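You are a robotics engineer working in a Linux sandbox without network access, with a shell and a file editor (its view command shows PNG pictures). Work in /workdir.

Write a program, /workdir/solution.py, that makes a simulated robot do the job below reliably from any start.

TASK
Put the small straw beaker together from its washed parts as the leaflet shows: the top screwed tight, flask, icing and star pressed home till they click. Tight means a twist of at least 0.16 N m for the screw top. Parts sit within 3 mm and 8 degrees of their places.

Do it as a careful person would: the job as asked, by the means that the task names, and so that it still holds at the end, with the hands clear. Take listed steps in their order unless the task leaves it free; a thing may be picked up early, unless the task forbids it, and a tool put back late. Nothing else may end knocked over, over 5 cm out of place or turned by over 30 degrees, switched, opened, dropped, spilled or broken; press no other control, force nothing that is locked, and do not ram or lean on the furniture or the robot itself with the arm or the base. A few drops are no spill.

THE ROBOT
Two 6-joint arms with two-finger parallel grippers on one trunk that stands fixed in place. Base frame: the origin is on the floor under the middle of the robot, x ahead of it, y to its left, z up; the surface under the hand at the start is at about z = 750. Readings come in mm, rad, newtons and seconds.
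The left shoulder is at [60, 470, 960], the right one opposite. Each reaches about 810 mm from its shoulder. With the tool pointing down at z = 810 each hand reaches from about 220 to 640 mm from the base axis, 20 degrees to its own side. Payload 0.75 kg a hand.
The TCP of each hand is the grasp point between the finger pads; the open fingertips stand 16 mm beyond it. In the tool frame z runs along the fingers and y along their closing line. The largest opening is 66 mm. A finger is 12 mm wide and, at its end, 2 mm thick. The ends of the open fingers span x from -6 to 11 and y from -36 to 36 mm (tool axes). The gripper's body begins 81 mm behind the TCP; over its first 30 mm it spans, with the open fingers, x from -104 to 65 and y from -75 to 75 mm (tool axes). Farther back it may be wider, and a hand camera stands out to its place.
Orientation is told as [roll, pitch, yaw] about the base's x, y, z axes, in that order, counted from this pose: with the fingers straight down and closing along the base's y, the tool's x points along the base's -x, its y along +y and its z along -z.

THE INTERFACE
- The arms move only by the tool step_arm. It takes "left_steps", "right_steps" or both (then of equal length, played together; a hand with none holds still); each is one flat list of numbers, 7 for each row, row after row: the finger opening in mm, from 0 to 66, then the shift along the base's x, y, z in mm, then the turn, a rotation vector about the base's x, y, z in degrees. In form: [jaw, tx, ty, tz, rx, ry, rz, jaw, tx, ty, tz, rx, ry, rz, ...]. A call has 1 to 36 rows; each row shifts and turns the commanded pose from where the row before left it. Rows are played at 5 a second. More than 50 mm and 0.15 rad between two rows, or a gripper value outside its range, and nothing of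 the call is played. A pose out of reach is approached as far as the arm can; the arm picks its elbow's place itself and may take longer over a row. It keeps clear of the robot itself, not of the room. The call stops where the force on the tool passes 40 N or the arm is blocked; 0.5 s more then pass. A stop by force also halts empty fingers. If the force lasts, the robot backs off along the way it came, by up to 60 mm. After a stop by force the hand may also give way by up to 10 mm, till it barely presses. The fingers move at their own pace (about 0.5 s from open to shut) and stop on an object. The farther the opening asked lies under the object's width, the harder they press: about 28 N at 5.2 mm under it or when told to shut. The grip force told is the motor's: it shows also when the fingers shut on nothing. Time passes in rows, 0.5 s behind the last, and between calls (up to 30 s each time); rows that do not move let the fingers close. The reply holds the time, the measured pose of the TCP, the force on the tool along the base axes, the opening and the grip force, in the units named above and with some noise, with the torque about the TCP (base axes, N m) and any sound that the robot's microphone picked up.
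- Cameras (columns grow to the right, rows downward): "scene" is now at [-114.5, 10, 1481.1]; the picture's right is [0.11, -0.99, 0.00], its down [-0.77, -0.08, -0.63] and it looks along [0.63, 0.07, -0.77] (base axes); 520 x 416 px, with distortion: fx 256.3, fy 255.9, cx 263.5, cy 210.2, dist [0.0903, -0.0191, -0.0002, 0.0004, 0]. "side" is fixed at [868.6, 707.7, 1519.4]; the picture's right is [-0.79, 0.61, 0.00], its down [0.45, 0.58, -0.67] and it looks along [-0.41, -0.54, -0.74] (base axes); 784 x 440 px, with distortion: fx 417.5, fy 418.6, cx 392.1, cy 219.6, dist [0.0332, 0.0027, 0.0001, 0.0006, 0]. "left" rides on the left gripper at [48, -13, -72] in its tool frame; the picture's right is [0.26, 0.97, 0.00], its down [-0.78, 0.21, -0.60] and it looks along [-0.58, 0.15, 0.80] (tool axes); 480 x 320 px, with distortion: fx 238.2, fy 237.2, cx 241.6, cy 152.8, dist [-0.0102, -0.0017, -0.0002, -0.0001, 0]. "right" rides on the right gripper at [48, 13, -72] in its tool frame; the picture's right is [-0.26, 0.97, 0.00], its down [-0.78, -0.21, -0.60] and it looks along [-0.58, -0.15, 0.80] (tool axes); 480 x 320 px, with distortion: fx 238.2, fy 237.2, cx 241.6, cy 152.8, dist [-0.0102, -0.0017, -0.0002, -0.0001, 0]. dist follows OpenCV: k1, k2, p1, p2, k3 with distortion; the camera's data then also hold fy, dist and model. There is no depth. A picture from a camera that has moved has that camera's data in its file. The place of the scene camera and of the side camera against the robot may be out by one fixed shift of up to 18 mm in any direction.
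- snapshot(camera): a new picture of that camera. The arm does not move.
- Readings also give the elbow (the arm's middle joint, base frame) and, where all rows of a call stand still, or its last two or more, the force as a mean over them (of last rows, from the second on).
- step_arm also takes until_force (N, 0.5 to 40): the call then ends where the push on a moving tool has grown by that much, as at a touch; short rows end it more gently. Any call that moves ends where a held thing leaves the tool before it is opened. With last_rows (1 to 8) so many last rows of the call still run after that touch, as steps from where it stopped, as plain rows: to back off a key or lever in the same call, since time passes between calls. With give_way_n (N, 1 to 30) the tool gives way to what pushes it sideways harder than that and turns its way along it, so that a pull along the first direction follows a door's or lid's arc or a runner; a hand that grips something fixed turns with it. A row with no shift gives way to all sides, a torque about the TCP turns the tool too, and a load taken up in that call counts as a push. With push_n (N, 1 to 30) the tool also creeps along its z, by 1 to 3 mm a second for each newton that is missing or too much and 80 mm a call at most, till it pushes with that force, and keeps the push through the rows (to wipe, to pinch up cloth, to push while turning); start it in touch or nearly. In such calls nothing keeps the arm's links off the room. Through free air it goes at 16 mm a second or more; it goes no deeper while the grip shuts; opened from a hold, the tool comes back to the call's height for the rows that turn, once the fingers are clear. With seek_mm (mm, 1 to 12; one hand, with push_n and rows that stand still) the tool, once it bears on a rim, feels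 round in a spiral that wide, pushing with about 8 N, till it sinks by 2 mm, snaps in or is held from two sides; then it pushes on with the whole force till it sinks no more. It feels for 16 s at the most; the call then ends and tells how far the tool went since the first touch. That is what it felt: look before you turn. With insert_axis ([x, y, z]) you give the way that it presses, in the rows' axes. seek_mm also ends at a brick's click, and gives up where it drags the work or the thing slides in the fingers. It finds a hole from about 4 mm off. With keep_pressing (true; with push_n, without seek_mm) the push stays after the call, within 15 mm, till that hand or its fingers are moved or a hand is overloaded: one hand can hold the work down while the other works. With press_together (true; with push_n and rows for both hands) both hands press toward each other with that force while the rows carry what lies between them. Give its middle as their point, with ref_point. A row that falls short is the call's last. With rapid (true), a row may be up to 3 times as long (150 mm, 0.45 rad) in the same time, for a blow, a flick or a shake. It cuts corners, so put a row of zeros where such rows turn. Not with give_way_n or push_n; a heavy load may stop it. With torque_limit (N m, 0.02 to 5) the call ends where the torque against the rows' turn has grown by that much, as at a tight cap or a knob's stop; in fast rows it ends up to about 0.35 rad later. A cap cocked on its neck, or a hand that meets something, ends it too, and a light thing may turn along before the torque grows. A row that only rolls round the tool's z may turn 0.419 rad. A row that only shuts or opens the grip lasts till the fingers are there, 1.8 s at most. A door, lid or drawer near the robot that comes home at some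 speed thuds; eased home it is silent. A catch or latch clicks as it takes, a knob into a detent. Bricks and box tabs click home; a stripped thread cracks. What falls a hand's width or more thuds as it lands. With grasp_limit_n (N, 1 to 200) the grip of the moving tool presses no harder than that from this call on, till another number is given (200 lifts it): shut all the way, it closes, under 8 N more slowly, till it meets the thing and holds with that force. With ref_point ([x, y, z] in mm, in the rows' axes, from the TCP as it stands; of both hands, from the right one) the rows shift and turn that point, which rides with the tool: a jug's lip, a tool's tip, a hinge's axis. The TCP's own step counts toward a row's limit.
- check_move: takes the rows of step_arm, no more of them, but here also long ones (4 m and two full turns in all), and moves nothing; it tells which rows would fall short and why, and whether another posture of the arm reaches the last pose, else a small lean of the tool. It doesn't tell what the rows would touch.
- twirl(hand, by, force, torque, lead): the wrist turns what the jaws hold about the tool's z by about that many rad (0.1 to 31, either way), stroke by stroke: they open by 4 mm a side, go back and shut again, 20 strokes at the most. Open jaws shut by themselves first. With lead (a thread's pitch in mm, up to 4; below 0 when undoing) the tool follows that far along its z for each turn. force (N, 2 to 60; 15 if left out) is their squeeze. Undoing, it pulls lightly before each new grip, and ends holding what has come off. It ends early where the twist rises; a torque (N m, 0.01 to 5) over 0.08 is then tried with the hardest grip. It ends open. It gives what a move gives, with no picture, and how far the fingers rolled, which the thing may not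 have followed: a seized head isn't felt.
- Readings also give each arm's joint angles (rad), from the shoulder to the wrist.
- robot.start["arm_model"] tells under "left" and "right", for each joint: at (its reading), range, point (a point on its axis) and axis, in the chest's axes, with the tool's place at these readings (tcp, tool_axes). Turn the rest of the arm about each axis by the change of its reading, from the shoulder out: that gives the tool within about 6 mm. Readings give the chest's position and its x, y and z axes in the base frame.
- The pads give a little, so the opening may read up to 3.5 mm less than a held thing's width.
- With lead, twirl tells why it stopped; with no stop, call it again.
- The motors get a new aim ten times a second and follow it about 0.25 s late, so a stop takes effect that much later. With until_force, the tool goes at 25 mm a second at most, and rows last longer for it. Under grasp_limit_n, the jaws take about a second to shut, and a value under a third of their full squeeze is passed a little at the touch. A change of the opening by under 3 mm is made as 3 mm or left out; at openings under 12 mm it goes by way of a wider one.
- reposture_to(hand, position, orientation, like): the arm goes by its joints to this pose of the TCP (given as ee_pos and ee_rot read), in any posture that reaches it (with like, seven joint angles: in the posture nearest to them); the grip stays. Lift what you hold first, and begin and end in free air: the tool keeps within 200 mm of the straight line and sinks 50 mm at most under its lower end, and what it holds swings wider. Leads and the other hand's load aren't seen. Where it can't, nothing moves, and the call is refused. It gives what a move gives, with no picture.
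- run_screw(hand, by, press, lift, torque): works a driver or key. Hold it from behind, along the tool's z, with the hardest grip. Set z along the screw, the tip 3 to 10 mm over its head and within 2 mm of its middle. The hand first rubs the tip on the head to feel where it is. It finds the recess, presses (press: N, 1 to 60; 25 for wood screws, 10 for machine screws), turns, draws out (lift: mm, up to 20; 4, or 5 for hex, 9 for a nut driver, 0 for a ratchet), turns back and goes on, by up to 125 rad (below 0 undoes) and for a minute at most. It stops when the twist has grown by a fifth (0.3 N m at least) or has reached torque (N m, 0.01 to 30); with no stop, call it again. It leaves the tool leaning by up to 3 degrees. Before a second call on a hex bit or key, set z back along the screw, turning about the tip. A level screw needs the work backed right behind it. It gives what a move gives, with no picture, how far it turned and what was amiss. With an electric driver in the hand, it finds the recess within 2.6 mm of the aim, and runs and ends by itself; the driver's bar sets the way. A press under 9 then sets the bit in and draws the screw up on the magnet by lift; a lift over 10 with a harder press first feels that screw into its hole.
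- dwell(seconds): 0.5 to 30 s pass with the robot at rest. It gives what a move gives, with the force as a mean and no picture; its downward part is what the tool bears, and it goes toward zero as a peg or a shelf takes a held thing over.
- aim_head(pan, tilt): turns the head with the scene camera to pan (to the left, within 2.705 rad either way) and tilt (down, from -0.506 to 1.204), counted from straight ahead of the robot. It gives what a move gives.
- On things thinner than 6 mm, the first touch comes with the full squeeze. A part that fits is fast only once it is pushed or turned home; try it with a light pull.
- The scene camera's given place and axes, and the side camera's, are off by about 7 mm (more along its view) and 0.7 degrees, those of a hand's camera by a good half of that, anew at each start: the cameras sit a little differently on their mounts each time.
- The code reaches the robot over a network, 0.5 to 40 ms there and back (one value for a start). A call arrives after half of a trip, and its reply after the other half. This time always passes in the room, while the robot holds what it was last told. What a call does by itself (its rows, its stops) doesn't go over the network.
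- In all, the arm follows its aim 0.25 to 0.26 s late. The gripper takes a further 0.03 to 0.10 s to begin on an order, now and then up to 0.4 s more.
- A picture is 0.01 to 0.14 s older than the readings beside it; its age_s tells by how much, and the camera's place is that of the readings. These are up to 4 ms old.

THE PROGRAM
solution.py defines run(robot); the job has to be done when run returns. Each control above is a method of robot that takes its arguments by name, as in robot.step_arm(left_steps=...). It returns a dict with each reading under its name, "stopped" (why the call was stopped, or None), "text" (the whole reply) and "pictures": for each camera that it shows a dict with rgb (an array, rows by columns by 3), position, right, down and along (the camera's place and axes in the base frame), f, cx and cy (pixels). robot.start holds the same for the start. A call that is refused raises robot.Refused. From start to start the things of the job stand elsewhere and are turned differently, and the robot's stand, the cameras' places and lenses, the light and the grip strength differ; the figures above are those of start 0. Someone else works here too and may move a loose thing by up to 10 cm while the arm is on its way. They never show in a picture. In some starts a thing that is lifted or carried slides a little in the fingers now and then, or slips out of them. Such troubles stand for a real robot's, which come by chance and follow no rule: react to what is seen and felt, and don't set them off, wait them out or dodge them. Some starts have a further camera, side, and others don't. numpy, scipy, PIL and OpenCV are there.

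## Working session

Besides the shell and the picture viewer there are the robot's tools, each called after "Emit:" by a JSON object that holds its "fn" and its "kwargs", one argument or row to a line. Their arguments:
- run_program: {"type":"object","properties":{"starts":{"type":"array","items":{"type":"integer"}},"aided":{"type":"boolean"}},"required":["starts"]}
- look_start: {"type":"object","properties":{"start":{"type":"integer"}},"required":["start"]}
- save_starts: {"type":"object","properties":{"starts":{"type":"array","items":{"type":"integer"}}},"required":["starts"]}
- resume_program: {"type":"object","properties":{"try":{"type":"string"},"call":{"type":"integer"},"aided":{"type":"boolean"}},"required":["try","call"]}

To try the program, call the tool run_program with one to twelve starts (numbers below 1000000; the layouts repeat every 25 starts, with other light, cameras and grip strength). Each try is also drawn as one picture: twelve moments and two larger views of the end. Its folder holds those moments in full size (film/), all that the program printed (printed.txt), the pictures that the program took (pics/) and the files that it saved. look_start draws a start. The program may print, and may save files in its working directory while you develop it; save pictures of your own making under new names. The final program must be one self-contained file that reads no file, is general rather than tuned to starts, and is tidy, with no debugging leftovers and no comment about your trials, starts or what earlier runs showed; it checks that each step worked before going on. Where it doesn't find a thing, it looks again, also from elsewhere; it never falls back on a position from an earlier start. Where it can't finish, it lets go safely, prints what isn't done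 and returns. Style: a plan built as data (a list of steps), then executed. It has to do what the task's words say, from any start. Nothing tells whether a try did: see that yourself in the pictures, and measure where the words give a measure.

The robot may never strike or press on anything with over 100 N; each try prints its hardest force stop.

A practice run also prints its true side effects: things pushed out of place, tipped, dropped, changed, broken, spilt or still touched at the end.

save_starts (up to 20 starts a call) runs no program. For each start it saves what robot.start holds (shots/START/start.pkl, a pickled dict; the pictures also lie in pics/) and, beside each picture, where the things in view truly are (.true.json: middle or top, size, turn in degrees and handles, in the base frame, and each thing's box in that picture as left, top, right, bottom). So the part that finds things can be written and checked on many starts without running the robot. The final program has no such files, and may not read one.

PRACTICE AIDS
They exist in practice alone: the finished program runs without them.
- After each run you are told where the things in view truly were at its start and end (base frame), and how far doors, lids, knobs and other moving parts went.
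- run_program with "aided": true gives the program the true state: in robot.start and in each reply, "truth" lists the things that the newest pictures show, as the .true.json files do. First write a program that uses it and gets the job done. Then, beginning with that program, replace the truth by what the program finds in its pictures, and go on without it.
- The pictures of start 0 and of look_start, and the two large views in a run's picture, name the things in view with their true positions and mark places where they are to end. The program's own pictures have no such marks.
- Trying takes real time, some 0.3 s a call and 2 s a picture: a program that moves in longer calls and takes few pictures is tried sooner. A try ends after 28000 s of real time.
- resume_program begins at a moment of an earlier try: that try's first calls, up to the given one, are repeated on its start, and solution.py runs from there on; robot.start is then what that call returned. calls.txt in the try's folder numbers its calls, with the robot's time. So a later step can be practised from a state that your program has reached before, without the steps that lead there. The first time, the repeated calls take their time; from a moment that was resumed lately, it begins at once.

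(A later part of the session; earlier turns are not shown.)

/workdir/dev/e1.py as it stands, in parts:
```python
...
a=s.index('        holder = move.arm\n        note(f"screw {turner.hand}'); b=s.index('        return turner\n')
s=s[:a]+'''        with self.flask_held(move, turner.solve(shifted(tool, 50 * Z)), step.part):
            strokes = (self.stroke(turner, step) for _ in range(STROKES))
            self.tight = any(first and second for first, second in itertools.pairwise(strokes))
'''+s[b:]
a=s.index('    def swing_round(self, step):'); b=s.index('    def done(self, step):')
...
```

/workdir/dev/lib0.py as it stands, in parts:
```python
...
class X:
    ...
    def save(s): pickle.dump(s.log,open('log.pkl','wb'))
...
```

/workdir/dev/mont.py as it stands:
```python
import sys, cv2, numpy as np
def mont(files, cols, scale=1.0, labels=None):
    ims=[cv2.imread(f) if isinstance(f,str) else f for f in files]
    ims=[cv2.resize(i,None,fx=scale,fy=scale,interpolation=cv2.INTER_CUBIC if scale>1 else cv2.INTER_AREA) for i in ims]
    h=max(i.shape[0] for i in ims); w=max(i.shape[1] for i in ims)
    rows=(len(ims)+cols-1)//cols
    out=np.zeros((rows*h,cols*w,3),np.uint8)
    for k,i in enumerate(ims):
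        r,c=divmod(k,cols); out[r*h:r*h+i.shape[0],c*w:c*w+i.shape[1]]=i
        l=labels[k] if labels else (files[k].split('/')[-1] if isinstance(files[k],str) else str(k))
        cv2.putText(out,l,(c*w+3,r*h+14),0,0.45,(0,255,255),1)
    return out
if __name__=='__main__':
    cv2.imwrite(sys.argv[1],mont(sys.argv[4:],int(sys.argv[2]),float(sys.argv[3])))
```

View /workdir/view/a.png

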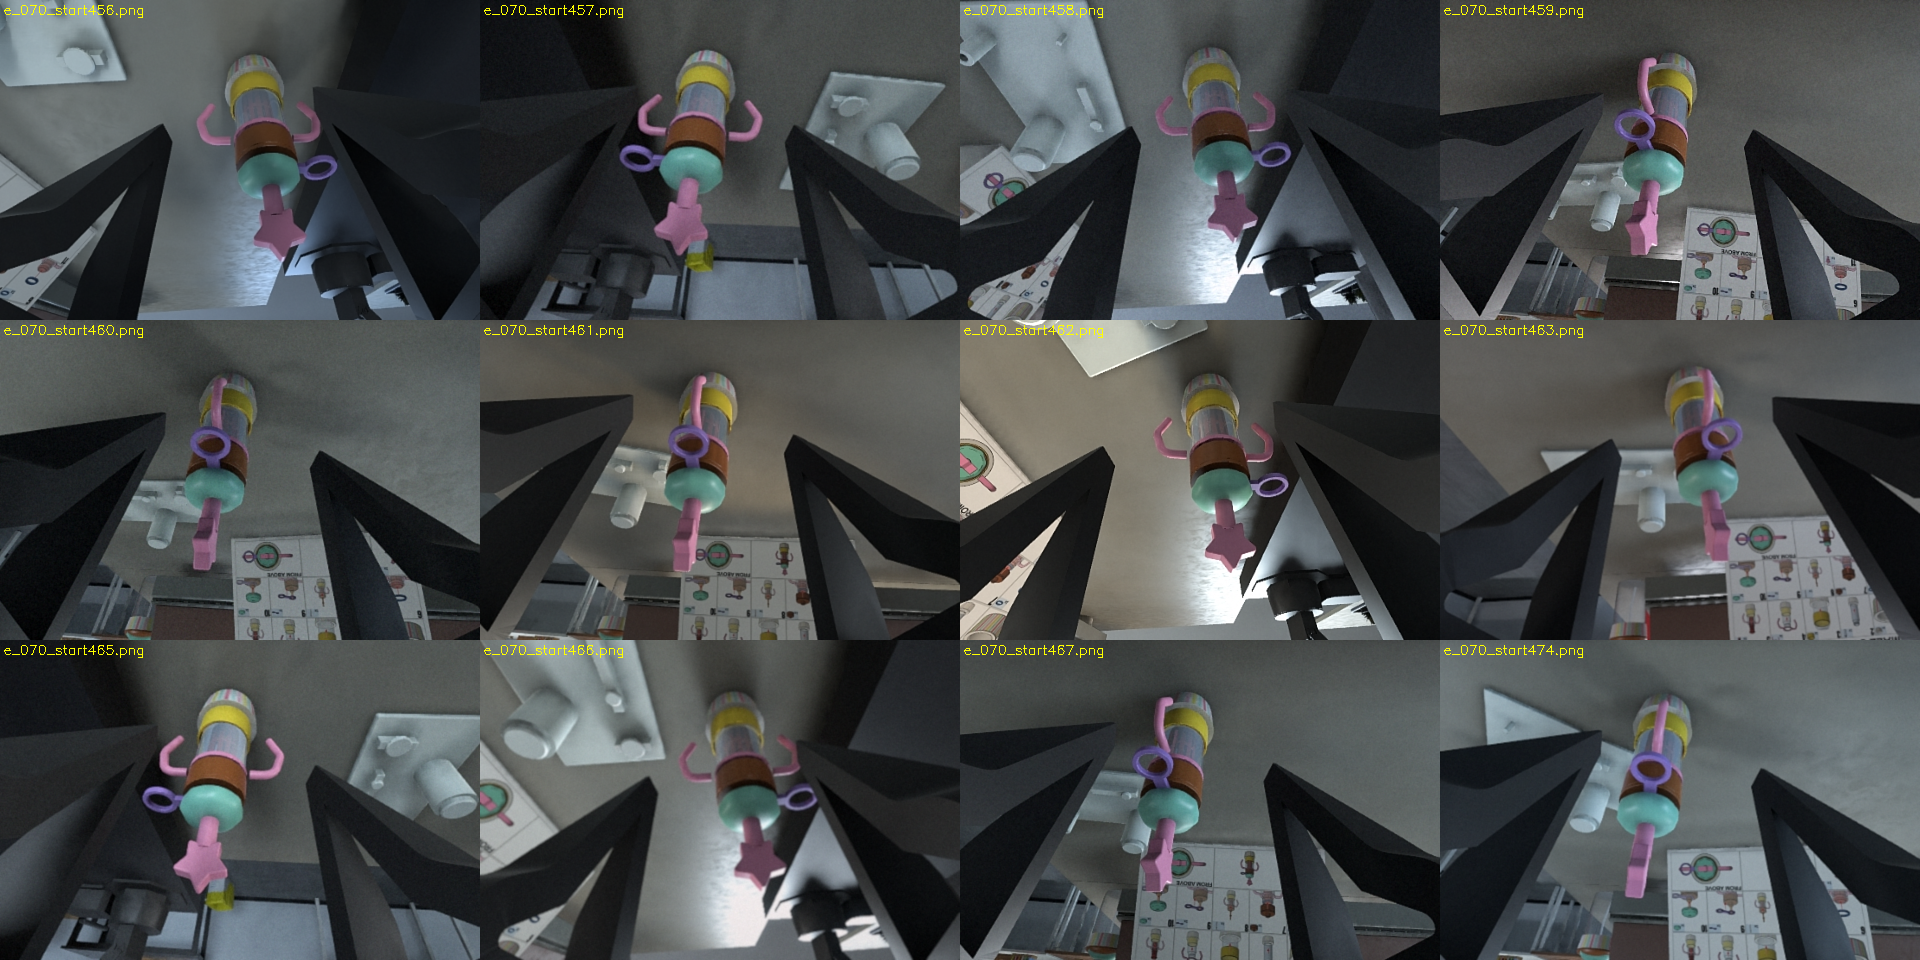

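Emit:
{"fn": "run_program", "kwargs": {
  "starts": [475,476,477,478,479,480,489,493,494,495,496,498],
  "aided": false
}}

```text
start 475: the program ran to its end; ended at 1343 s after 1216 calls; force stops 0; side effects: none; picture: runs/071_start475/film.png
truly, at the start (base frame, mm): striped boot middle [393.0, 200.0, 767.0], turned -32.0 degrees; grip band middle [623.0, 553.0, 766.0], turned 165.0 degrees; handle collar middle [380.0, -79.0, 782.0], turned 105.0 degrees; fruit sieve middle [532.0, 298.0, 801.0], turned 67.0 degrees; seal ring middle [523.0, -30.0, 774.0], turned -95.0 degrees; straw middle [592.0, -226.0, 828.0], turned -95.0 degrees; carrying loop middle [515.0, -123.0, 774.0], turned -95.0 degrees; small flask middle [431.0, 482.0, 776.0], turned -87.0 degrees; screw top middle [542.0, 65.0, 770.0], turned 173.0 degrees; icing dome middle [528.0, 497.0, 759.0], turned -134.0 degrees; small star cap middle [374.0, -298.0, 757.0], turned 24.0 degrees; drying board middle [555.0, -128.0, 791.0], turned -95.0 degrees
truly, at the end (base frame, mm): striped boot middle [308.0, 44.0, 767.0], turned -17.0 degrees; grip band middle [308.0, 44.0, 801.0], turned 68.0 degrees; handle collar middle [309.0, 43.0, 837.0], turned 11.0 degrees; fruit sieve middle [309.0, 44.0, 845.0], turned 26.0 degrees; seal ring middle [309.0, 44.0, 894.0], turned -79.0 degrees; straw middle [308.0, 44.0, 876.0], turned -54.0 degrees; carrying loop middle [285.0, 39.0, 903.0], turned -169.0 degrees; small flask middle [308.0, 44.0, 822.0], turned 49.0 degrees; screw top middle [308.0, 44.0, 893.0], turned 157.0 degrees; icing dome middle [308.0, 44.0, 915.0], turned 159.0 degrees; small star cap middle [308.0, 44.0, 953.0], turned -169.0 degrees
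band: the band could not be made out in the fingers
sieve: the left arm fell short
The beaker is put together.

start 476: the program ran to its end; ended at 1457 s after 1373 calls; force stops 0; side effects: none; picture: runs/071_start476/film.png
truly, at the start (base frame, mm): striped boot middle [474.0, 184.0, 767.0], turned -105.0 degrees; grip band middle [501.0, 455.0, 766.0], turned 44.0 degrees; handle collar middle [522.0, -237.0, 786.0], turned 84.0 degrees; fruit sieve middle [603.0, 363.0, 801.0], turned -22.0 degrees; seal ring middle [518.0, 33.0, 774.0], turned -91.0 degrees; straw middle [599.0, -158.0, 828.0], turned -91.0 degrees; carrying loop middle [516.0, -61.0, 774.0], turned -91.0 degrees; small flask middle [677.0, 631.0, 776.0], turned 65.0 degrees; screw top middle [408.0, 279.0, 770.0], turned -79.0 degrees; icing dome middle [384.0, 662.0, 759.0], turned 74.0 degrees; small star cap middle [345.0, 183.0, 757.0], turned -56.0 degrees; drying board middle [556.0, -63.0, 791.0], turned -91.0 degrees; leaflet middle [760.0, 266.0, 883.0], turned -90.0 degrees
truly, at the end (base frame, mm): striped boot middle [296.0, 5.0, 767.0], turned -124.0 degrees; grip band middle [296.0, 5.0, 801.0], turned 45.0 degrees; handle collar middle [297.0, 5.0, 837.0], turned 8.0 degrees; fruit sieve middle [296.0, 4.0, 845.0], turned -81.0 degrees; seal ring middle [297.0, 5.0, 894.0], turned -22.0 degrees; straw middle [296.0, 4.0, 876.0], turned -60.0 degrees; carrying loop middle [273.0, 3.0, 903.0], turned -175.0 degrees; small flask middle [296.0, 5.0, 822.0], turned 90.0 degrees; screw top middle [296.0, 5.0, 893.0], turned -105.0 degrees; icing dome middle [296.0, 5.0, 915.0], turned -17.0 degrees; small star cap middle [296.0, 5.0, 953.0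], turned 7.0 degrees
seal: the fingers missed
seal: the left arm fell short
The beaker is put together.

start 477: the program ran to its end; ended at 1640 s after 1371 calls; force stops 0; side effects: none; picture: runs/071_start477/film.png
truly, at the start (base frame, mm): striped boot middle [506.0, 286.0, 767.0], turned 8.0 degrees; grip band middle [498.0, 465.0, 766.0], turned 176.0 degrees; handle collar middle [583.0, -108.0, 786.0], turned 14.0 degrees; fruit sieve middle [444.0, 390.0, 801.0], turned 8.0 degrees; seal ring middle [464.0, 21.0, 774.0], turned -105.0 degrees; straw middle [498.0, -185.0, 828.0], turned -105.0 degrees; carrying loop middle [440.0, -70.0, 774.0], turned -105.0 degrees; small flask middle [753.0, 549.0, 776.0], turned 22.0 degrees; screw top middle [448.0, 178.0, 770.0], turned -48.0 degrees; icing dome middle [467.0, 566.0, 759.0], turned 109.0 degrees; small star cap middle [521.0, 25.0, 765.0], turned 61.0 degrees; drying board middle [479.0, -81.0, 791.0], turned -105.0 degrees; leaflet middle [710.0, 258.0, 883.0], turned -90.0 degrees
truly, at the end (base frame, mm): striped boot middle [299.0, -2.0, 767.0], turned -6.0 degrees; grip band middle [299.0, -1.0, 801.0], turned 172.0 degrees; handle collar middle [300.0, -2.0, 837.0], turned 1.0 degrees; fruit sieve middle [300.0, -2.0, 845.0], turned -45.0 degrees; seal ring middle [299.0, -2.0, 894.0], turned -95.0 degrees; straw middle [299.0, -2.0, 876.0], turned -84.0 degrees; carrying loop middle [275.0, -3.0, 903.0], turned -175.0 degrees; small flask middle [299.0, -2.0, 822.0], turned 75.0 degrees; screw top middle [299.0, -2.0, 893.0], turned -65.0 degrees; icing dome middle [299.0, -2.0, 915.0], turned -49.0 degrees; small star cap middle [299.0, -2.0, 954.0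], turned 7.0 degrees
band: the fingers missed
star: the star is not home
star: the star is not home
star: it is pressed down to its seat, but no click was heard
The beaker is put together.

start 478: the program ran to its end; ended at 952 s after 633 calls; force stops 0; side effects: none; picture: runs/071_start478/film.png
truly, at the start (base frame, mm): striped boot middle [483.0, 243.0, 767.0], turned 169.0 degrees; grip band middle [367.0, 336.0, 766.0], turned -96.0 degrees; handle collar middle [658.0, -155.0, 765.0], turned 42.0 degrees; fruit sieve middle [561.0, 403.0, 801.0], turned 17.0 degrees; seal ring middle [501.0, -79.0, 774.0], turned -88.0 degrees; straw middle [594.0, -266.0, 828.0], turned -88.0 degrees; carrying loop middle [505.0, -173.0, 774.0], turned -88.0 degrees; small flask middle [371.0, 174.0, 776.0], turned -115.0 degrees; screw top middle [557.0, 99.0, 770.0], turned 160.0 degrees; icing dome middle [578.0, 294.0, 759.0], turned 70.0 degrees; small star cap middle [347.0, -37.0, 757.0], turned -48.0 degrees; drying board middle [545.0, -173.0, 791.0], turned -88.0 degrees
truly, at the end (base frame, mm): 
seal: the beaker is not seen standing
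seal: the beaker is not seen standing
seal: the beaker is not seen standing
seal: the beaker is not seen standing
seal: the beaker is not seen standing
seal: the beaker is not seen standing
seal: the beaker is not seen standing
Not done: fitting the seal, fitting the top, fitting the straw, fitting the loop, fitting the icing, fitting the star, lining up the collar, lining up the loop

start 479: the program ran to its end; ended at 1369 s after 1227 calls; force stops 0; side effects: none; picture: runs/071_start479/film.png
truly, at the start (base frame, mm): striped boot middle [416.0, 204.0, 767.0], turned -57.0 degrees; grip band middle [271.0, 310.0, 766.0], turned -5.0 degrees; handle collar middle [620.0, -186.0, 782.0], turned 87.0 degrees; fruit sieve middle [399.0, 396.0, 801.0], turned 165.0 degrees; seal ring middle [392.0, -51.0, 774.0], turned -91.0 degrees; straw middle [474.0, -242.0, 828.0], turned -91.0 degrees; carrying loop middle [390.0, -145.0, 774.0], turned -91.0 degrees; small flask middle [320.0, 563.0, 776.0], turned 79.0 degrees; screw top middle [308.0, 133.0, 770.0], turned 26.0 degrees; icing dome middle [454.0, 482.0, 759.0], turned 176.0 degrees; small star cap middle [432.0, 65.0, 757.0], turned -24.0 degrees; drying board middle [430.0, -147.0, 791.0], turned -91.0 degrees
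truly, at the end (base frame, mm): striped boot middle [289.0, 18.0, 767.0], turned -67.0 degrees; grip band middle [290.0, 18.0, 801.0], turned 24.0 degrees; handle collar middle [288.0, 18.0, 837.0], turned -176.0 degrees; fruit sieve middle [289.0, 17.0, 845.0], turned 115.0 degrees; seal ring middle [288.0, 17.0, 894.0], turned -106.0 degrees; straw middle [289.0, 18.0, 876.0], turned -51.0 degrees; carrying loop middle [265.0, 18.0, 903.0], turned -179.0 degrees; small flask middle [289.0, 18.0, 822.0], turned 47.0 degrees; screw top middle [289.0, 18.0, 893.0], turned -4.0 degrees; icing dome middle [289.0, 18.0, 915.0], turned 76.0 degrees; small star cap middle [289.0, 18.0, 954.0], turned 0.0 degrees; drying board middle [425.0, -147.0, 791.0], turned -89.0 degrees
flask: the right arm finds no free way
star: the star is not home
star: the star is not home
star: it is pressed down to its seat, but no click was heard
The beaker is put together.

start 480: the program ran to its end; ended at 1351 s after 1182 calls; force stops 0; side effects: none; picture: runs/071_start480/film.png
truly, at the start (base frame, mm): striped boot middle [364.0, 74.0, 767.0], turned 17.0 degrees; grip band middle [452.0, 308.0, 766.0], turned 83.0 degrees; handle collar middle [614.0, -266.0, 782.0], turned 17.0 degrees; fruit sieve middle [475.0, 515.0, 801.0], turned 44.0 degrees; seal ring middle [513.0, -4.0, 774.0], turned -91.0 degrees; straw middle [594.0, -196.0, 828.0], turned -91.0 degrees; carrying loop middle [511.0, -98.0, 774.0], turned -91.0 degrees; small flask middle [484.0, 195.0, 776.0], turned -148.0 degrees; screw top middle [470.0, 81.0, 770.0], turned -76.0 degrees; icing dome middle [379.0, 397.0, 759.0], turned -166.0 degrees; small star cap middle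 [613.0, -120.0, 765.0], turned -89.0 degrees; drying board middle [551.0, -100.0, 791.0], turned -91.0 degrees
truly, at the end (base frame, mm): striped boot middle [274.0, -12.0, 767.0], turned 12.0 degrees; grip band middle [274.0, -13.0, 801.0], turned 70.0 degrees; handle collar middle [274.0, -12.0, 837.0], turned -3.0 degrees; fruit sieve middle [275.0, -12.0, 845.0], turned -21.0 degrees; seal ring middle [274.0, -12.0, 894.0], turned -86.0 degrees; straw middle [274.0, -12.0, 876.0], turned -46.0 degrees; carrying loop middle [251.0, -11.0, 903.0], turned 176.0 degrees; small flask middle [274.0, -12.0, 822.0], turned 48.0 degrees; screw top middle [274.0, -12.0, 893.0], turned -97.0 degrees; icing dome middle [274.0, -12.0, 915.0], turned 122.0 degrees; small star cap middle [274.0, -12.0, 953.0], turned 179.0 degrees
The beaker is put together.

start 489: the program ran to its end; ended at 1330 s after 1206 calls; force stops 0; side effects: none; picture: runs/071_start489/film.png
truly, at the start (base frame, mm): striped boot middle [370.0, 108.0, 767.0], turned -149.0 degrees; grip band middle [483.0, 199.0, 766.0], turned 21.0 degrees; handle collar middle [327.0, -213.0, 782.0], turned -43.0 degrees; fruit sieve middle [522.0, 104.0, 801.0], turned -6.0 degrees; seal ring middle [395.0, -59.0, 774.0], turned -79.0 degrees; straw middle [513.0, -230.0, 828.0], turned -79.0 degrees; carrying loop middle [412.0, -151.0, 774.0], turned -79.0 degrees; small flask middle [599.0, 264.0, 776.0], turned 120.0 degrees; screw top middle [361.0, 372.0, 770.0], turned -23.0 degrees; icing dome middle [356.0, 497.0, 759.0], turned -162.0 degrees; small star cap middle [512.0, -181.0, 765.0], turned -148.0 degrees; drying board middle [451.0, -145.0, 791.0],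 turned -79.0 degrees
truly, at the end (base frame, mm): striped boot middle [281.0, 26.0, 767.0], turned -149.0 degrees; grip band middle [281.0, 26.0, 801.0], turned -7.0 degrees; handle collar middle [281.0, 27.0, 837.0], turned -8.0 degrees; fruit sieve middle [281.0, 27.0, 845.0], turned -26.0 degrees; seal ring middle [281.0, 26.0, 894.0], turned -106.0 degrees; straw middle [281.0, 27.0, 876.0], turned -53.0 degrees; carrying loop middle [258.0, 31.0, 903.0], turned 169.0 degrees; small flask middle [281.0, 26.0, 822.0], turned 41.0 degrees; screw top middle [281.0, 26.0, 893.0], turned -51.0 degrees; icing dome middle [281.0, 26.0, 915.0], turned 135.0 degrees; small star cap middle [281.0, 26.0, 953.0], turned 171.0 degrees; drying board middle [448.0, -145.0, 791.0], turned -78.0 degrees
icing: the fingers missed
The beaker is put together.

start 493: the program ran to its end; ended at 1309 s after 1136 calls; force stops 0; side effects: none; picture: runs/071_start493/film.png
truly, at the start (base frame, mm): striped boot middle [550.0, 150.0, 767.0], turned -148.0 degrees; grip band middle [574.0, 259.0, 766.0], turned -124.0 degrees; handle collar middle [692.0, -208.0, 782.0], turned 17.0 degrees; fruit sieve middle [472.0, 296.0, 801.0], turned -13.0 degrees; seal ring middle [513.0, -37.0, 774.0], turned -92.0 degrees; straw middle [591.0, -230.0, 828.0], turned -92.0 degrees; carrying loop middle [509.0, -131.0, 774.0], turned -92.0 degrees; small flask middle [357.0, 365.0, 776.0], turned -154.0 degrees; screw top middle [362.0, 213.0, 770.0], turned -85.0 degrees; icing dome middle [644.0, 398.0, 759.0], turned 39.0 degrees; small star cap middle [326.0, -119.0, 757.0], turned -37.0 degrees; drying board middle [549.0, -133.0, 791.0], turned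 -92.0 degrees
truly, at the end (base frame, mm): striped boot middle [283.0, -6.0, 767.0], turned -137.0 degrees; grip band middle [282.0, -7.0, 801.0], turned -165.0 degrees; handle collar middle [283.0, -6.0, 837.0], turned 0.0 degrees; fruit sieve middle [283.0, -6.0, 845.0], turned -52.0 degrees; seal ring middle [283.0, -7.0, 894.0], turned -83.0 degrees; straw middle [282.0, -6.0, 876.0], turned -66.0 degrees; carrying loop middle [259.0, -7.0, 903.0], turned -180.0 degrees; small flask middle [283.0, -6.0, 822.0], turned 61.0 degrees; screw top middle [283.0, -6.0, 893.0], turned -102.0 degrees; icing dome middle [283.0, -6.0, 915.0], turned -16.0 degrees; small star cap middle [283.0, -6.0, 953.0], turned -180.0 degrees
The beaker is put together.

start 494: the program ran to its end; ended at 1320 s after 1174 calls; force stops 0; side effects: none; picture: runs/071_start494/film.png
truly, at the start (base frame, mm): striped boot middle [551.0, 355.0, 767.0], turned 6.0 degrees; grip band middle [375.0, 472.0, 766.0], turned -66.0 degrees; handle collar middle [424.0, -319.0, 782.0], turned -102.0 degrees; fruit sieve middle [529.0, 174.0, 801.0], turned 1.0 degrees; seal ring middle [522.0, -101.0, 774.0], turned -90.0 degrees; straw middle [607.0, -291.0, 828.0], turned -90.0 degrees; carrying loop middle [522.0, -195.0, 774.0], turned -90.0 degrees; small flask middle [363.0, 264.0, 776.0], turned 177.0 degrees; screw top middle [668.0, 405.0, 770.0], turned -94.0 degrees; icing dome middle [534.0, 501.0, 759.0], turned 103.0 degrees; small star cap middle [447.0, -30.0, 757.0], turned -91.0 degrees; drying board middle [562.0, -196.0, 791.0], turned -90.0 degrees
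truly, at the end (base frame, mm): striped boot middle [293.0, 1.0, 767.0], turned -38.0 degrees; grip band middle [293.0, 1.0, 801.0], turned -72.0 degrees; handle collar middle [293.0, 1.0, 837.0], turned -178.0 degrees; fruit sieve middle [294.0, 1.0, 845.0], turned -34.0 degrees; seal ring middle [293.0, 1.0, 894.0], turned -95.0 degrees; straw middle [293.0, 1.0, 875.0], turned -48.0 degrees; carrying loop middle [268.0, 1.0, 902.0], turned -178.0 degrees; small flask middle [293.0, 1.0, 822.0], turned 63.0 degrees; screw top middle [293.0, 1.0, 892.0], turned 153.0 degrees; icing dome middle [293.0, 1.0, 914.0], turned -10.0 degrees; small star cap middle [293.0, 1.0, 953.0], turned -178.0 degrees
The beaker is put together.

start 495: the program ran to its end; ended at 1611 s after 1361 calls; force stops 0; side effects: none; picture: runs/071_start495/film.png
truly, at the start (base frame, mm): striped boot middle [582.0, 293.0, 767.0], turned -19.0 degrees; grip band middle [346.0, 512.0, 766.0], turned 95.0 degrees; handle collar middle [669.0, -200.0, 782.0], turned -93.0 degrees; fruit sieve middle [631.0, 648.0, 801.0], turned -77.0 degrees; seal ring middle [487.0, 38.0, 774.0], turned -86.0 degrees; straw middle [586.0, -145.0, 828.0], turned -86.0 degrees; carrying loop middle [494.0, -56.0, 774.0], turned -86.0 degrees; small flask middle [349.0, 253.0, 776.0], turned -80.0 degrees; screw top middle [557.0, 166.0, 770.0], turned 17.0 degrees; icing dome middle [520.0, 510.0, 759.0], turned -93.0 degrees; small star cap middle [375.0, 56.0, 757.0], turned -150.0 degrees; drying board middle [534.0, -54.0, 791.0], turned -86.0 degrees
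truly, at the end (base frame, mm): striped boot middle [289.0, -15.0, 767.0], turned -85.0 degrees; grip band middle [288.0, -15.0, 801.0], turned 97.0 degrees; handle collar middle [288.0, -16.0, 837.0], turned 10.0 degrees; fruit sieve middle [287.0, -16.0, 845.0], turned 175.0 degrees; seal ring middle [288.0, -15.0, 893.0], turned -65.0 degrees; straw middle [287.0, -15.0, 875.0], turned -63.0 degrees; carrying loop middle [264.0, -19.0, 903.0], turned -172.0 degrees; small flask middle [288.0, -16.0, 822.0], turned 49.0 degrees; screw top middle [288.0, -16.0, 893.0], turned -4.0 degrees; icing dome middle [288.0, -16.0, 915.0], turned -154.0 degrees; small star cap middle [288.0, -16.0, 953.0], turned 10.0 degrees
sieve: the sieve is not seen on the beaker
The beaker is put together.

start 496: the program ran to its end; ended at 1316 s after 1218 calls; force stops 0; side effects: none; picture: runs/071_start496/film.png
truly, at the start (base frame, mm): striped boot middle [505.0, 480.0, 767.0], turned -2.0 degrees; grip band middle [495.0, 651.0, 766.0], turned -87.0 degrees; handle collar middle [399.0, 28.0, 782.0], turned -176.0 degrees; fruit sieve middle [490.0, 98.0, 801.0], turned 93.0 degrees; seal ring middle [520.0, -15.0, 774.0], turned -90.0 degrees; straw middle [605.0, -205.0, 828.0], turned -90.0 degrees; carrying loop middle [520.0, -109.0, 774.0], turned -90.0 degrees; small flask middle [363.0, 218.0, 776.0], turned -50.0 degrees; screw top middle [515.0, 208.0, 770.0], turned -115.0 degrees; icing dome middle [389.0, 466.0, 759.0], turned 41.0 degrees; small star cap middle [416.0, -148.0, 757.0], turned -18.0 degrees; drying board middle [560.0, -110.0, 791.0], turned -90.0 degrees; leaflet middle [731.0, 259.0, 883.0], turned -98.0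 degrees
truly, at the end (base frame, mm): striped boot middle [293.0, -57.0, 767.0], turned -43.0 degrees; grip band middle [293.0, -58.0, 801.0], turned -166.0 degrees; handle collar middle [292.0, -57.0, 837.0], turned 167.0 degrees; fruit sieve middle [293.0, -58.0, 845.0], turned 59.0 degrees; seal ring middle [293.0, -57.0, 894.0], turned -155.0 degrees; straw middle [293.0, -57.0, 876.0], turned -58.0 degrees; carrying loop middle [269.0, -52.0, 903.0], turned 167.0 degrees; small flask middle [293.0, -57.0, 822.0], turned 63.0 degrees; screw top middle [293.0, -57.0, 893.0], turned -122.0 degrees; icing dome middle [293.0, -57.0, 915.0], turned -116.0 degrees; small star cap middle [293.0, -57.0, 953.0], turned 168.0 degrees
The beaker is put together.

start 498: the program ran to its end; ended at 1331 s after 1194 calls; force stops 0; side effects: none; picture: runs/071_start498/film.png
truly, at the start (base frame, mm): striped boot middle [371.0, 220.0, 767.0], turned -90.0 degrees; grip band middle [399.0, 383.0, 766.0], turned -94.0 degrees; handle collar middle [521.0, 54.0, 782.0], turned -162.0 degrees; fruit sieve middle [540.0, 454.0, 801.0], turned -48.0 degrees; seal ring middle [500.0, -52.0, 774.0], turned -97.0 degrees; straw middle [561.0, -251.0, 828.0], turned -97.0 degrees; carrying loop middle [488.0, -146.0, 774.0], turned -97.0 degrees; small flask middle [572.0, 339.0, 776.0], turned -43.0 degrees; screw top middle [541.0, 179.0, 770.0], turned -164.0 degrees; icing dome middle [336.0, 499.0, 759.0], turned -24.0 degrees; small star cap middle [671.0, -137.0, 757.0], turned -119.0 degrees; drying board middle [528.0, -152.0, 791.0], turned -97.0 degrees
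truly, at the end (base frame, mm): striped boot middle [298.0, -3.0, 767.0], turned -51.0 degrees; grip band middle [297.0, -4.0, 801.0], turned -101.0 degrees; handle collar middle [298.0, -3.0, 837.0], turned 180.0 degrees; fruit sieve middle [298.0, -3.0, 845.0], turned -96.0 degrees; seal ring middle [298.0, -3.0, 894.0], turned -80.0 degrees; straw middle [298.0, -3.0, 876.0], turned -44.0 degrees; carrying loop middle [274.0, -2.0, 903.0], turned 179.0 degrees; small flask middle [298.0, -3.0, 822.0], turned 56.0 degrees; screw top middle [298.0, -3.0, 893.0], turned 154.0 degrees; icing dome middle [298.0, -3.0, 915.0], turned -77.0 degrees; small star cap middle [298.0, -3.0, 953.0], turned -179.0 degrees
top: the left arm was stopped: stopped in row 5 (left hand): the held thing left the tool; the commanded pose is now the measured one
star: the right arm was stopped: stopped in row 36 (right hand): the held thing left the tool; the commanded pose is now the measured one
The beaker is put together.
```

```bash
cd /workdir; ls -v runs/071_start478/pics/*.png | tail -75 | xargs -n1 basename | tr '\n' ' '; cat runs/071_start478/pics/$(ls -v runs/071_start478/pics | grep json | tail -1)
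```

```text
176_right.png 179_right.png 180_left.png 198_left.png 199_right.png 203_right.png 231_right.png 233_right.png 254_right.png 276_right.png 278_right.png 294_right.png 311_right.png 318_left.png 320_left.png 321_right.png 347_right.png 348_left.png 350_left.png 373_left.png 379_right.png 382_right.png 383_left.png 425_left.png 426_right.png 428_right.png 458_right.png 490_right.png 498_left.png 500_left.png 501_right.png 559_right.png 560_left.png 564_left.png 566_left.png 568_left.png 570_left.png 573_right.png 575_right.png 581_left.png 583_left.png 585_left.png 587_left.png 589_right.png 591_right.png 597_left.png 599_left.png 601_left.png 603_left.png 606_right.png 608_right.png 614_left.png 616_left.png 618_left.png 620_left.png 623_right.png 625_right.png 630_left.png 633_left.png 635_left.png 637_left.png 640_right.png 642_right.png 647_left.png 649_left.png 652_left.png 654_left.png 656_right.png 658_right.png 663_left.png 665_left.png 667_left.png 669_left.png 673_right.png 675_right.png {"position": [71.2, -10.3, 994.4], "right": [-0.0077, 0.9993, 0.0357], "down": [0.6441, -0.0224, 0.7647], "along": [0.7649, 0.0288, -0.6435], "f": 238.2, "cx": 241.6, "cy": 152.8, "fy": 237.2, "dist": [-0.0102, -0.0017, -0.0002, -0.0001, 0], "model": "radial", "age_s": 0.048}
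```

View /workdir/runs/071_start478/film.png

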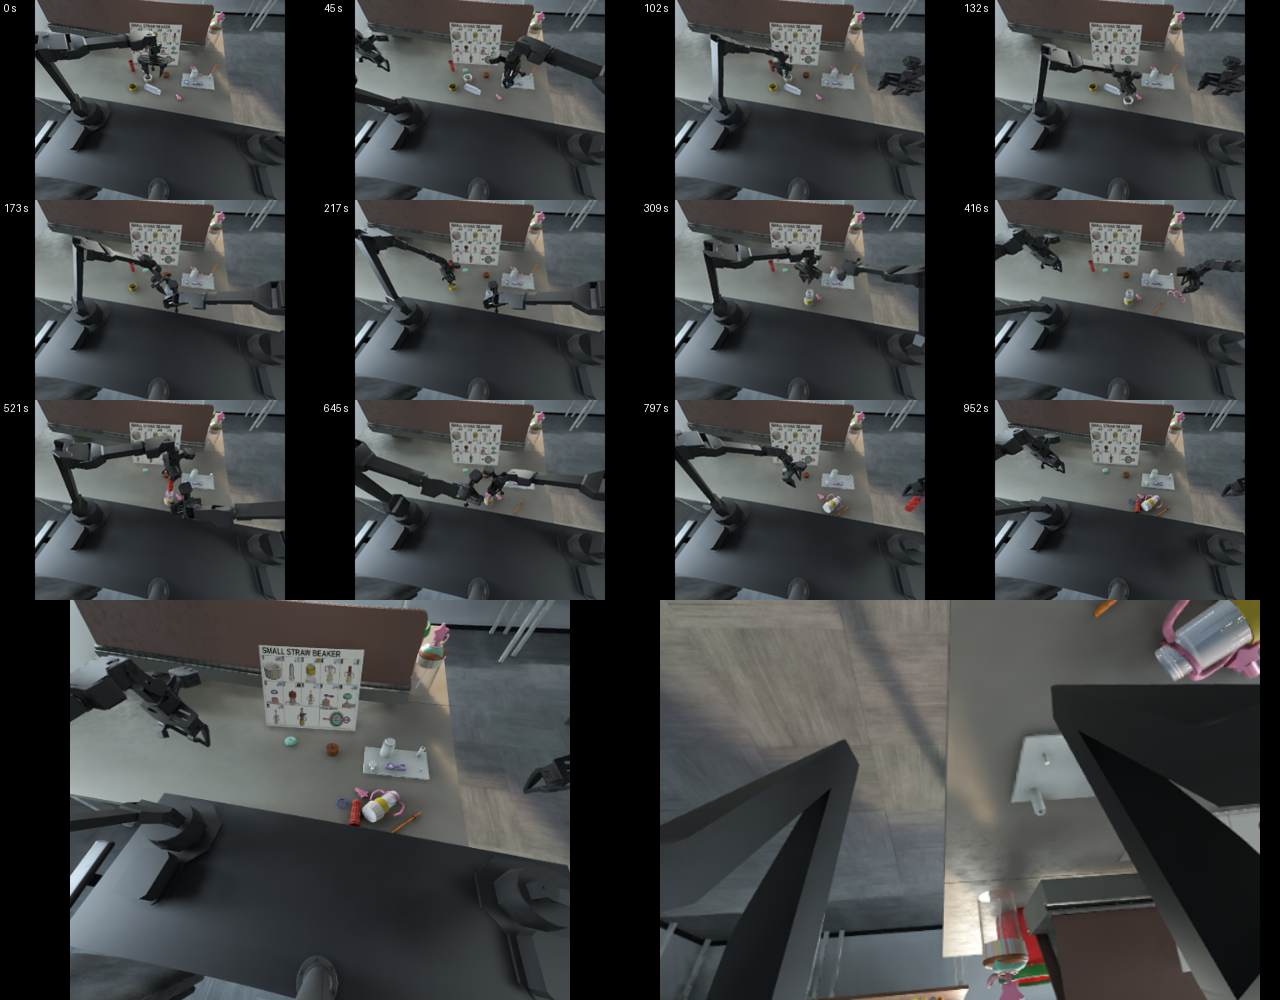

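```bash
cd /workdir; p=runs/071_start478/pics; python dev/mont.py view/a.png 4 1 $p/426_right.png $p/428_right.png $p/458_right.png $p/490_right.png $p/498_left.png $p/500_left.png $p/501_right.png $p/559_right.png $p/560_left.png $p/564_left.png $p/566_left.png $p/573_right.png; sed -n 455,545p runs/071_start478/calls.txt | awk '{printf "%s:%s%s ", $1,$2,($4=="snapshot"?"*":"")}'
```

```text
455:608.0* 456:612.1 457:615.4 458:616.2 459:616.9 460:617.6 461:622.0 462:622.0* 463:629.1 464:629.1* 465:629.1* 466:631.1 467:631.8 468:632.6 469:633.3 470:634.0 471:634.7 472:635.5 473:636.2 474:636.9 475:637.6 476:638.4 477:639.1 478:639.8 479:640.5 480:641.3 481:642.0 482:642.7 483:643.4 484:644.1 485:644.9 486:645.6 487:646.3 488:647.1 489:647.8 490:648.5 491:649.2 492:650.0 493:650.7 494:651.4 495:652.1 496:652.8 497:653.6 498:654.3 499:655.0 500:655.7 501:656.5 502:657.2 503:657.9 504:658.6 505:659.4 506:660.1 507:660.8 508:661.5 509:662.3 510:663.1 511:663.8 512:664.5 513:665.2 514:666.0 515:666.7 516:668.1 517:668.8 518:669.5 519:670.2 520:671.0 521:672.3 522:672.3* 523:672.3* 524:677.4 525:679.1 526:679.1* 527:684.4 528:684.4* 529:688.6 530:688.6* 531:693.5 532:693.5* 533:700.3 534:703.9 535:703.9* 536:709.0 537:709.0* 538:711.3 539:712.1 540:716.8 541:720.5 542:720.5* 543:725.8 544:725.8* 545:730.4 
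```

View /workdir/view/a.png

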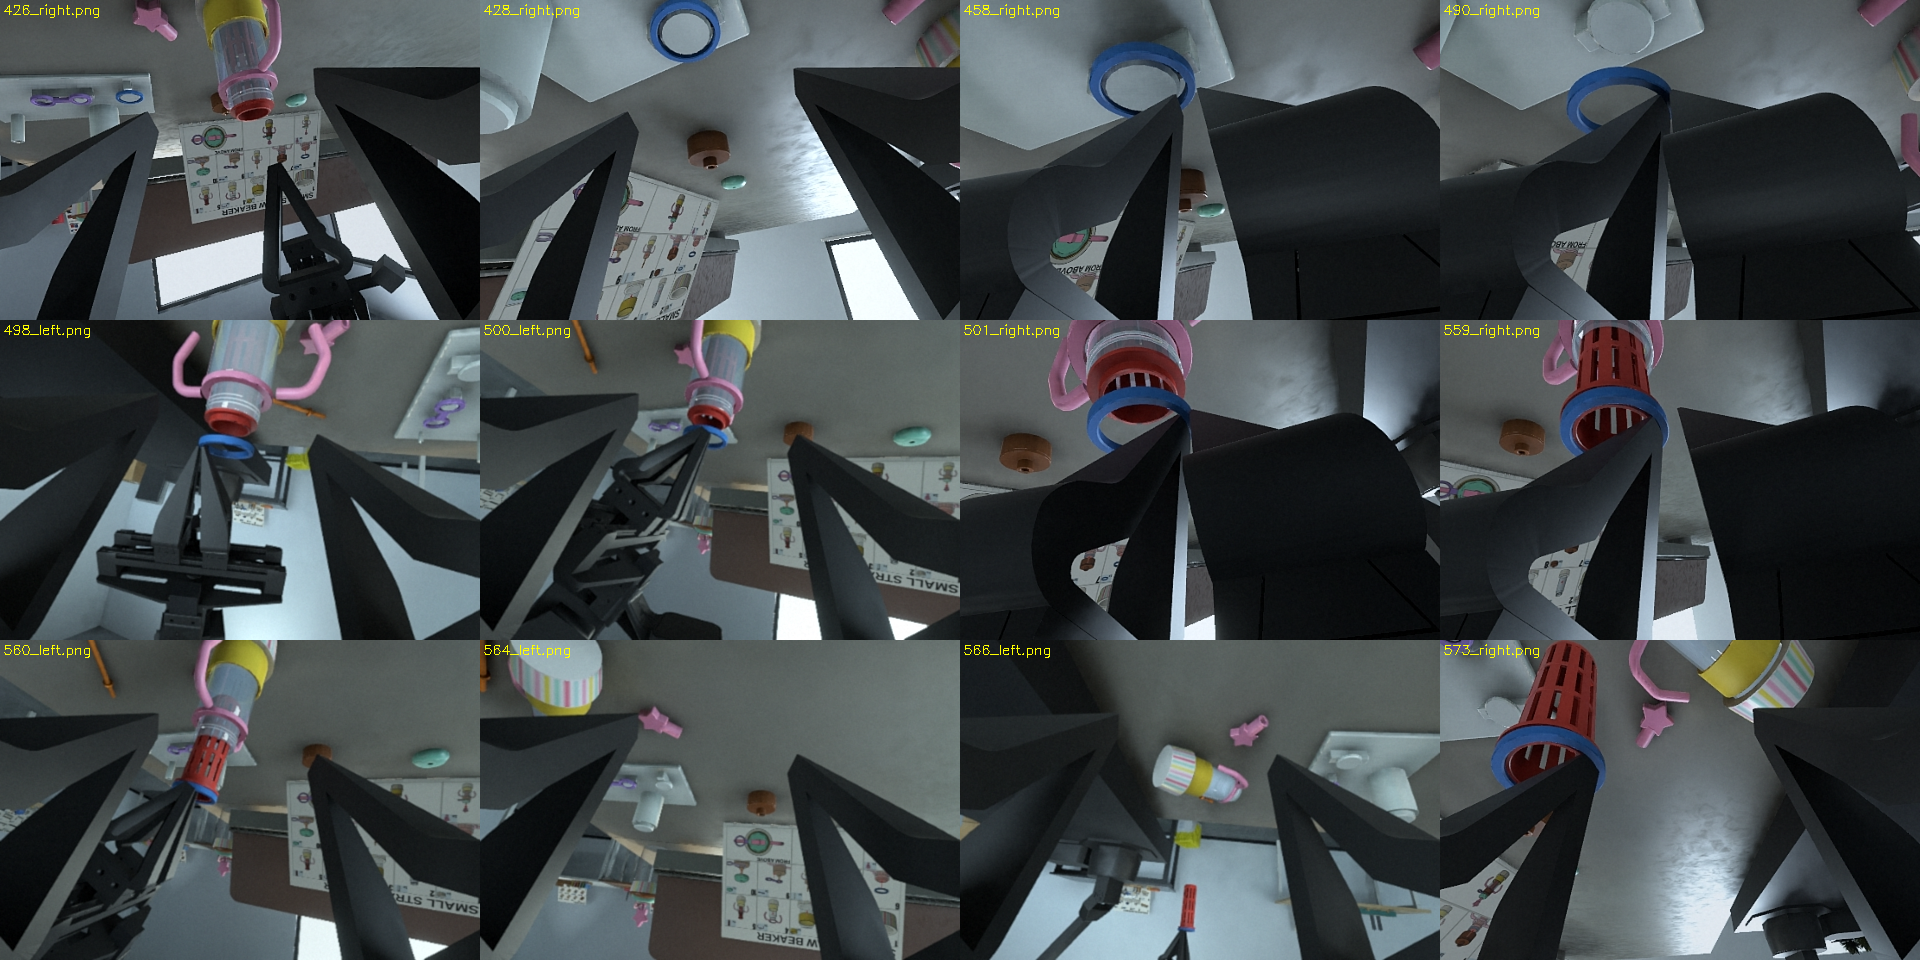

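```bash
cd /workdir; python - <<'EOF'
from PIL import Image
p='runs/071_start478/pics/'
crops=[('490_right',(110,40,270,160)),('501_right',(110,20,270,140)),('559_right',(110,30,270,150)),('573_right',(40,70,200,190)),('560_left',(130,90,290,210)),('500_left',(150,60,310,180))]
im=Image.new('RGB',(3*640,2*480))
for k,(n,b) in enumerate(crops): im.paste(Image.open(p+n+'.png').crop(b).resize((640,480),Image.BICUBIC),(k%3*640,k//3*480))
im.save('view/a.png')
EOF
for n in 501_right 559_right; do cat runs/071_start478/pics/$n.json | cut -c1-200; echo; done
```

```text
{"position": [244.9, -32.4, 966.0], "right": [-0.8311, 0.5283, 0.1737], "down": [0.374, 0.3, 0.8776], "along": [0.4116, 0.7943, -0.4468], "f": 238.2, "cx": 241.6, "cy": 152.8, "fy": 237.2, "dist": [-0

{"position": [238.4, -51.4, 997.2], "right": [-0.8388, 0.5243, 0.1466], "down": [0.3504, 0.314, 0.8824], "along": [0.4166, 0.7915, -0.4471], "f": 238.2, "cx": 241.6, "cy": 152.8, "fy": 237.2, "dist": 
```

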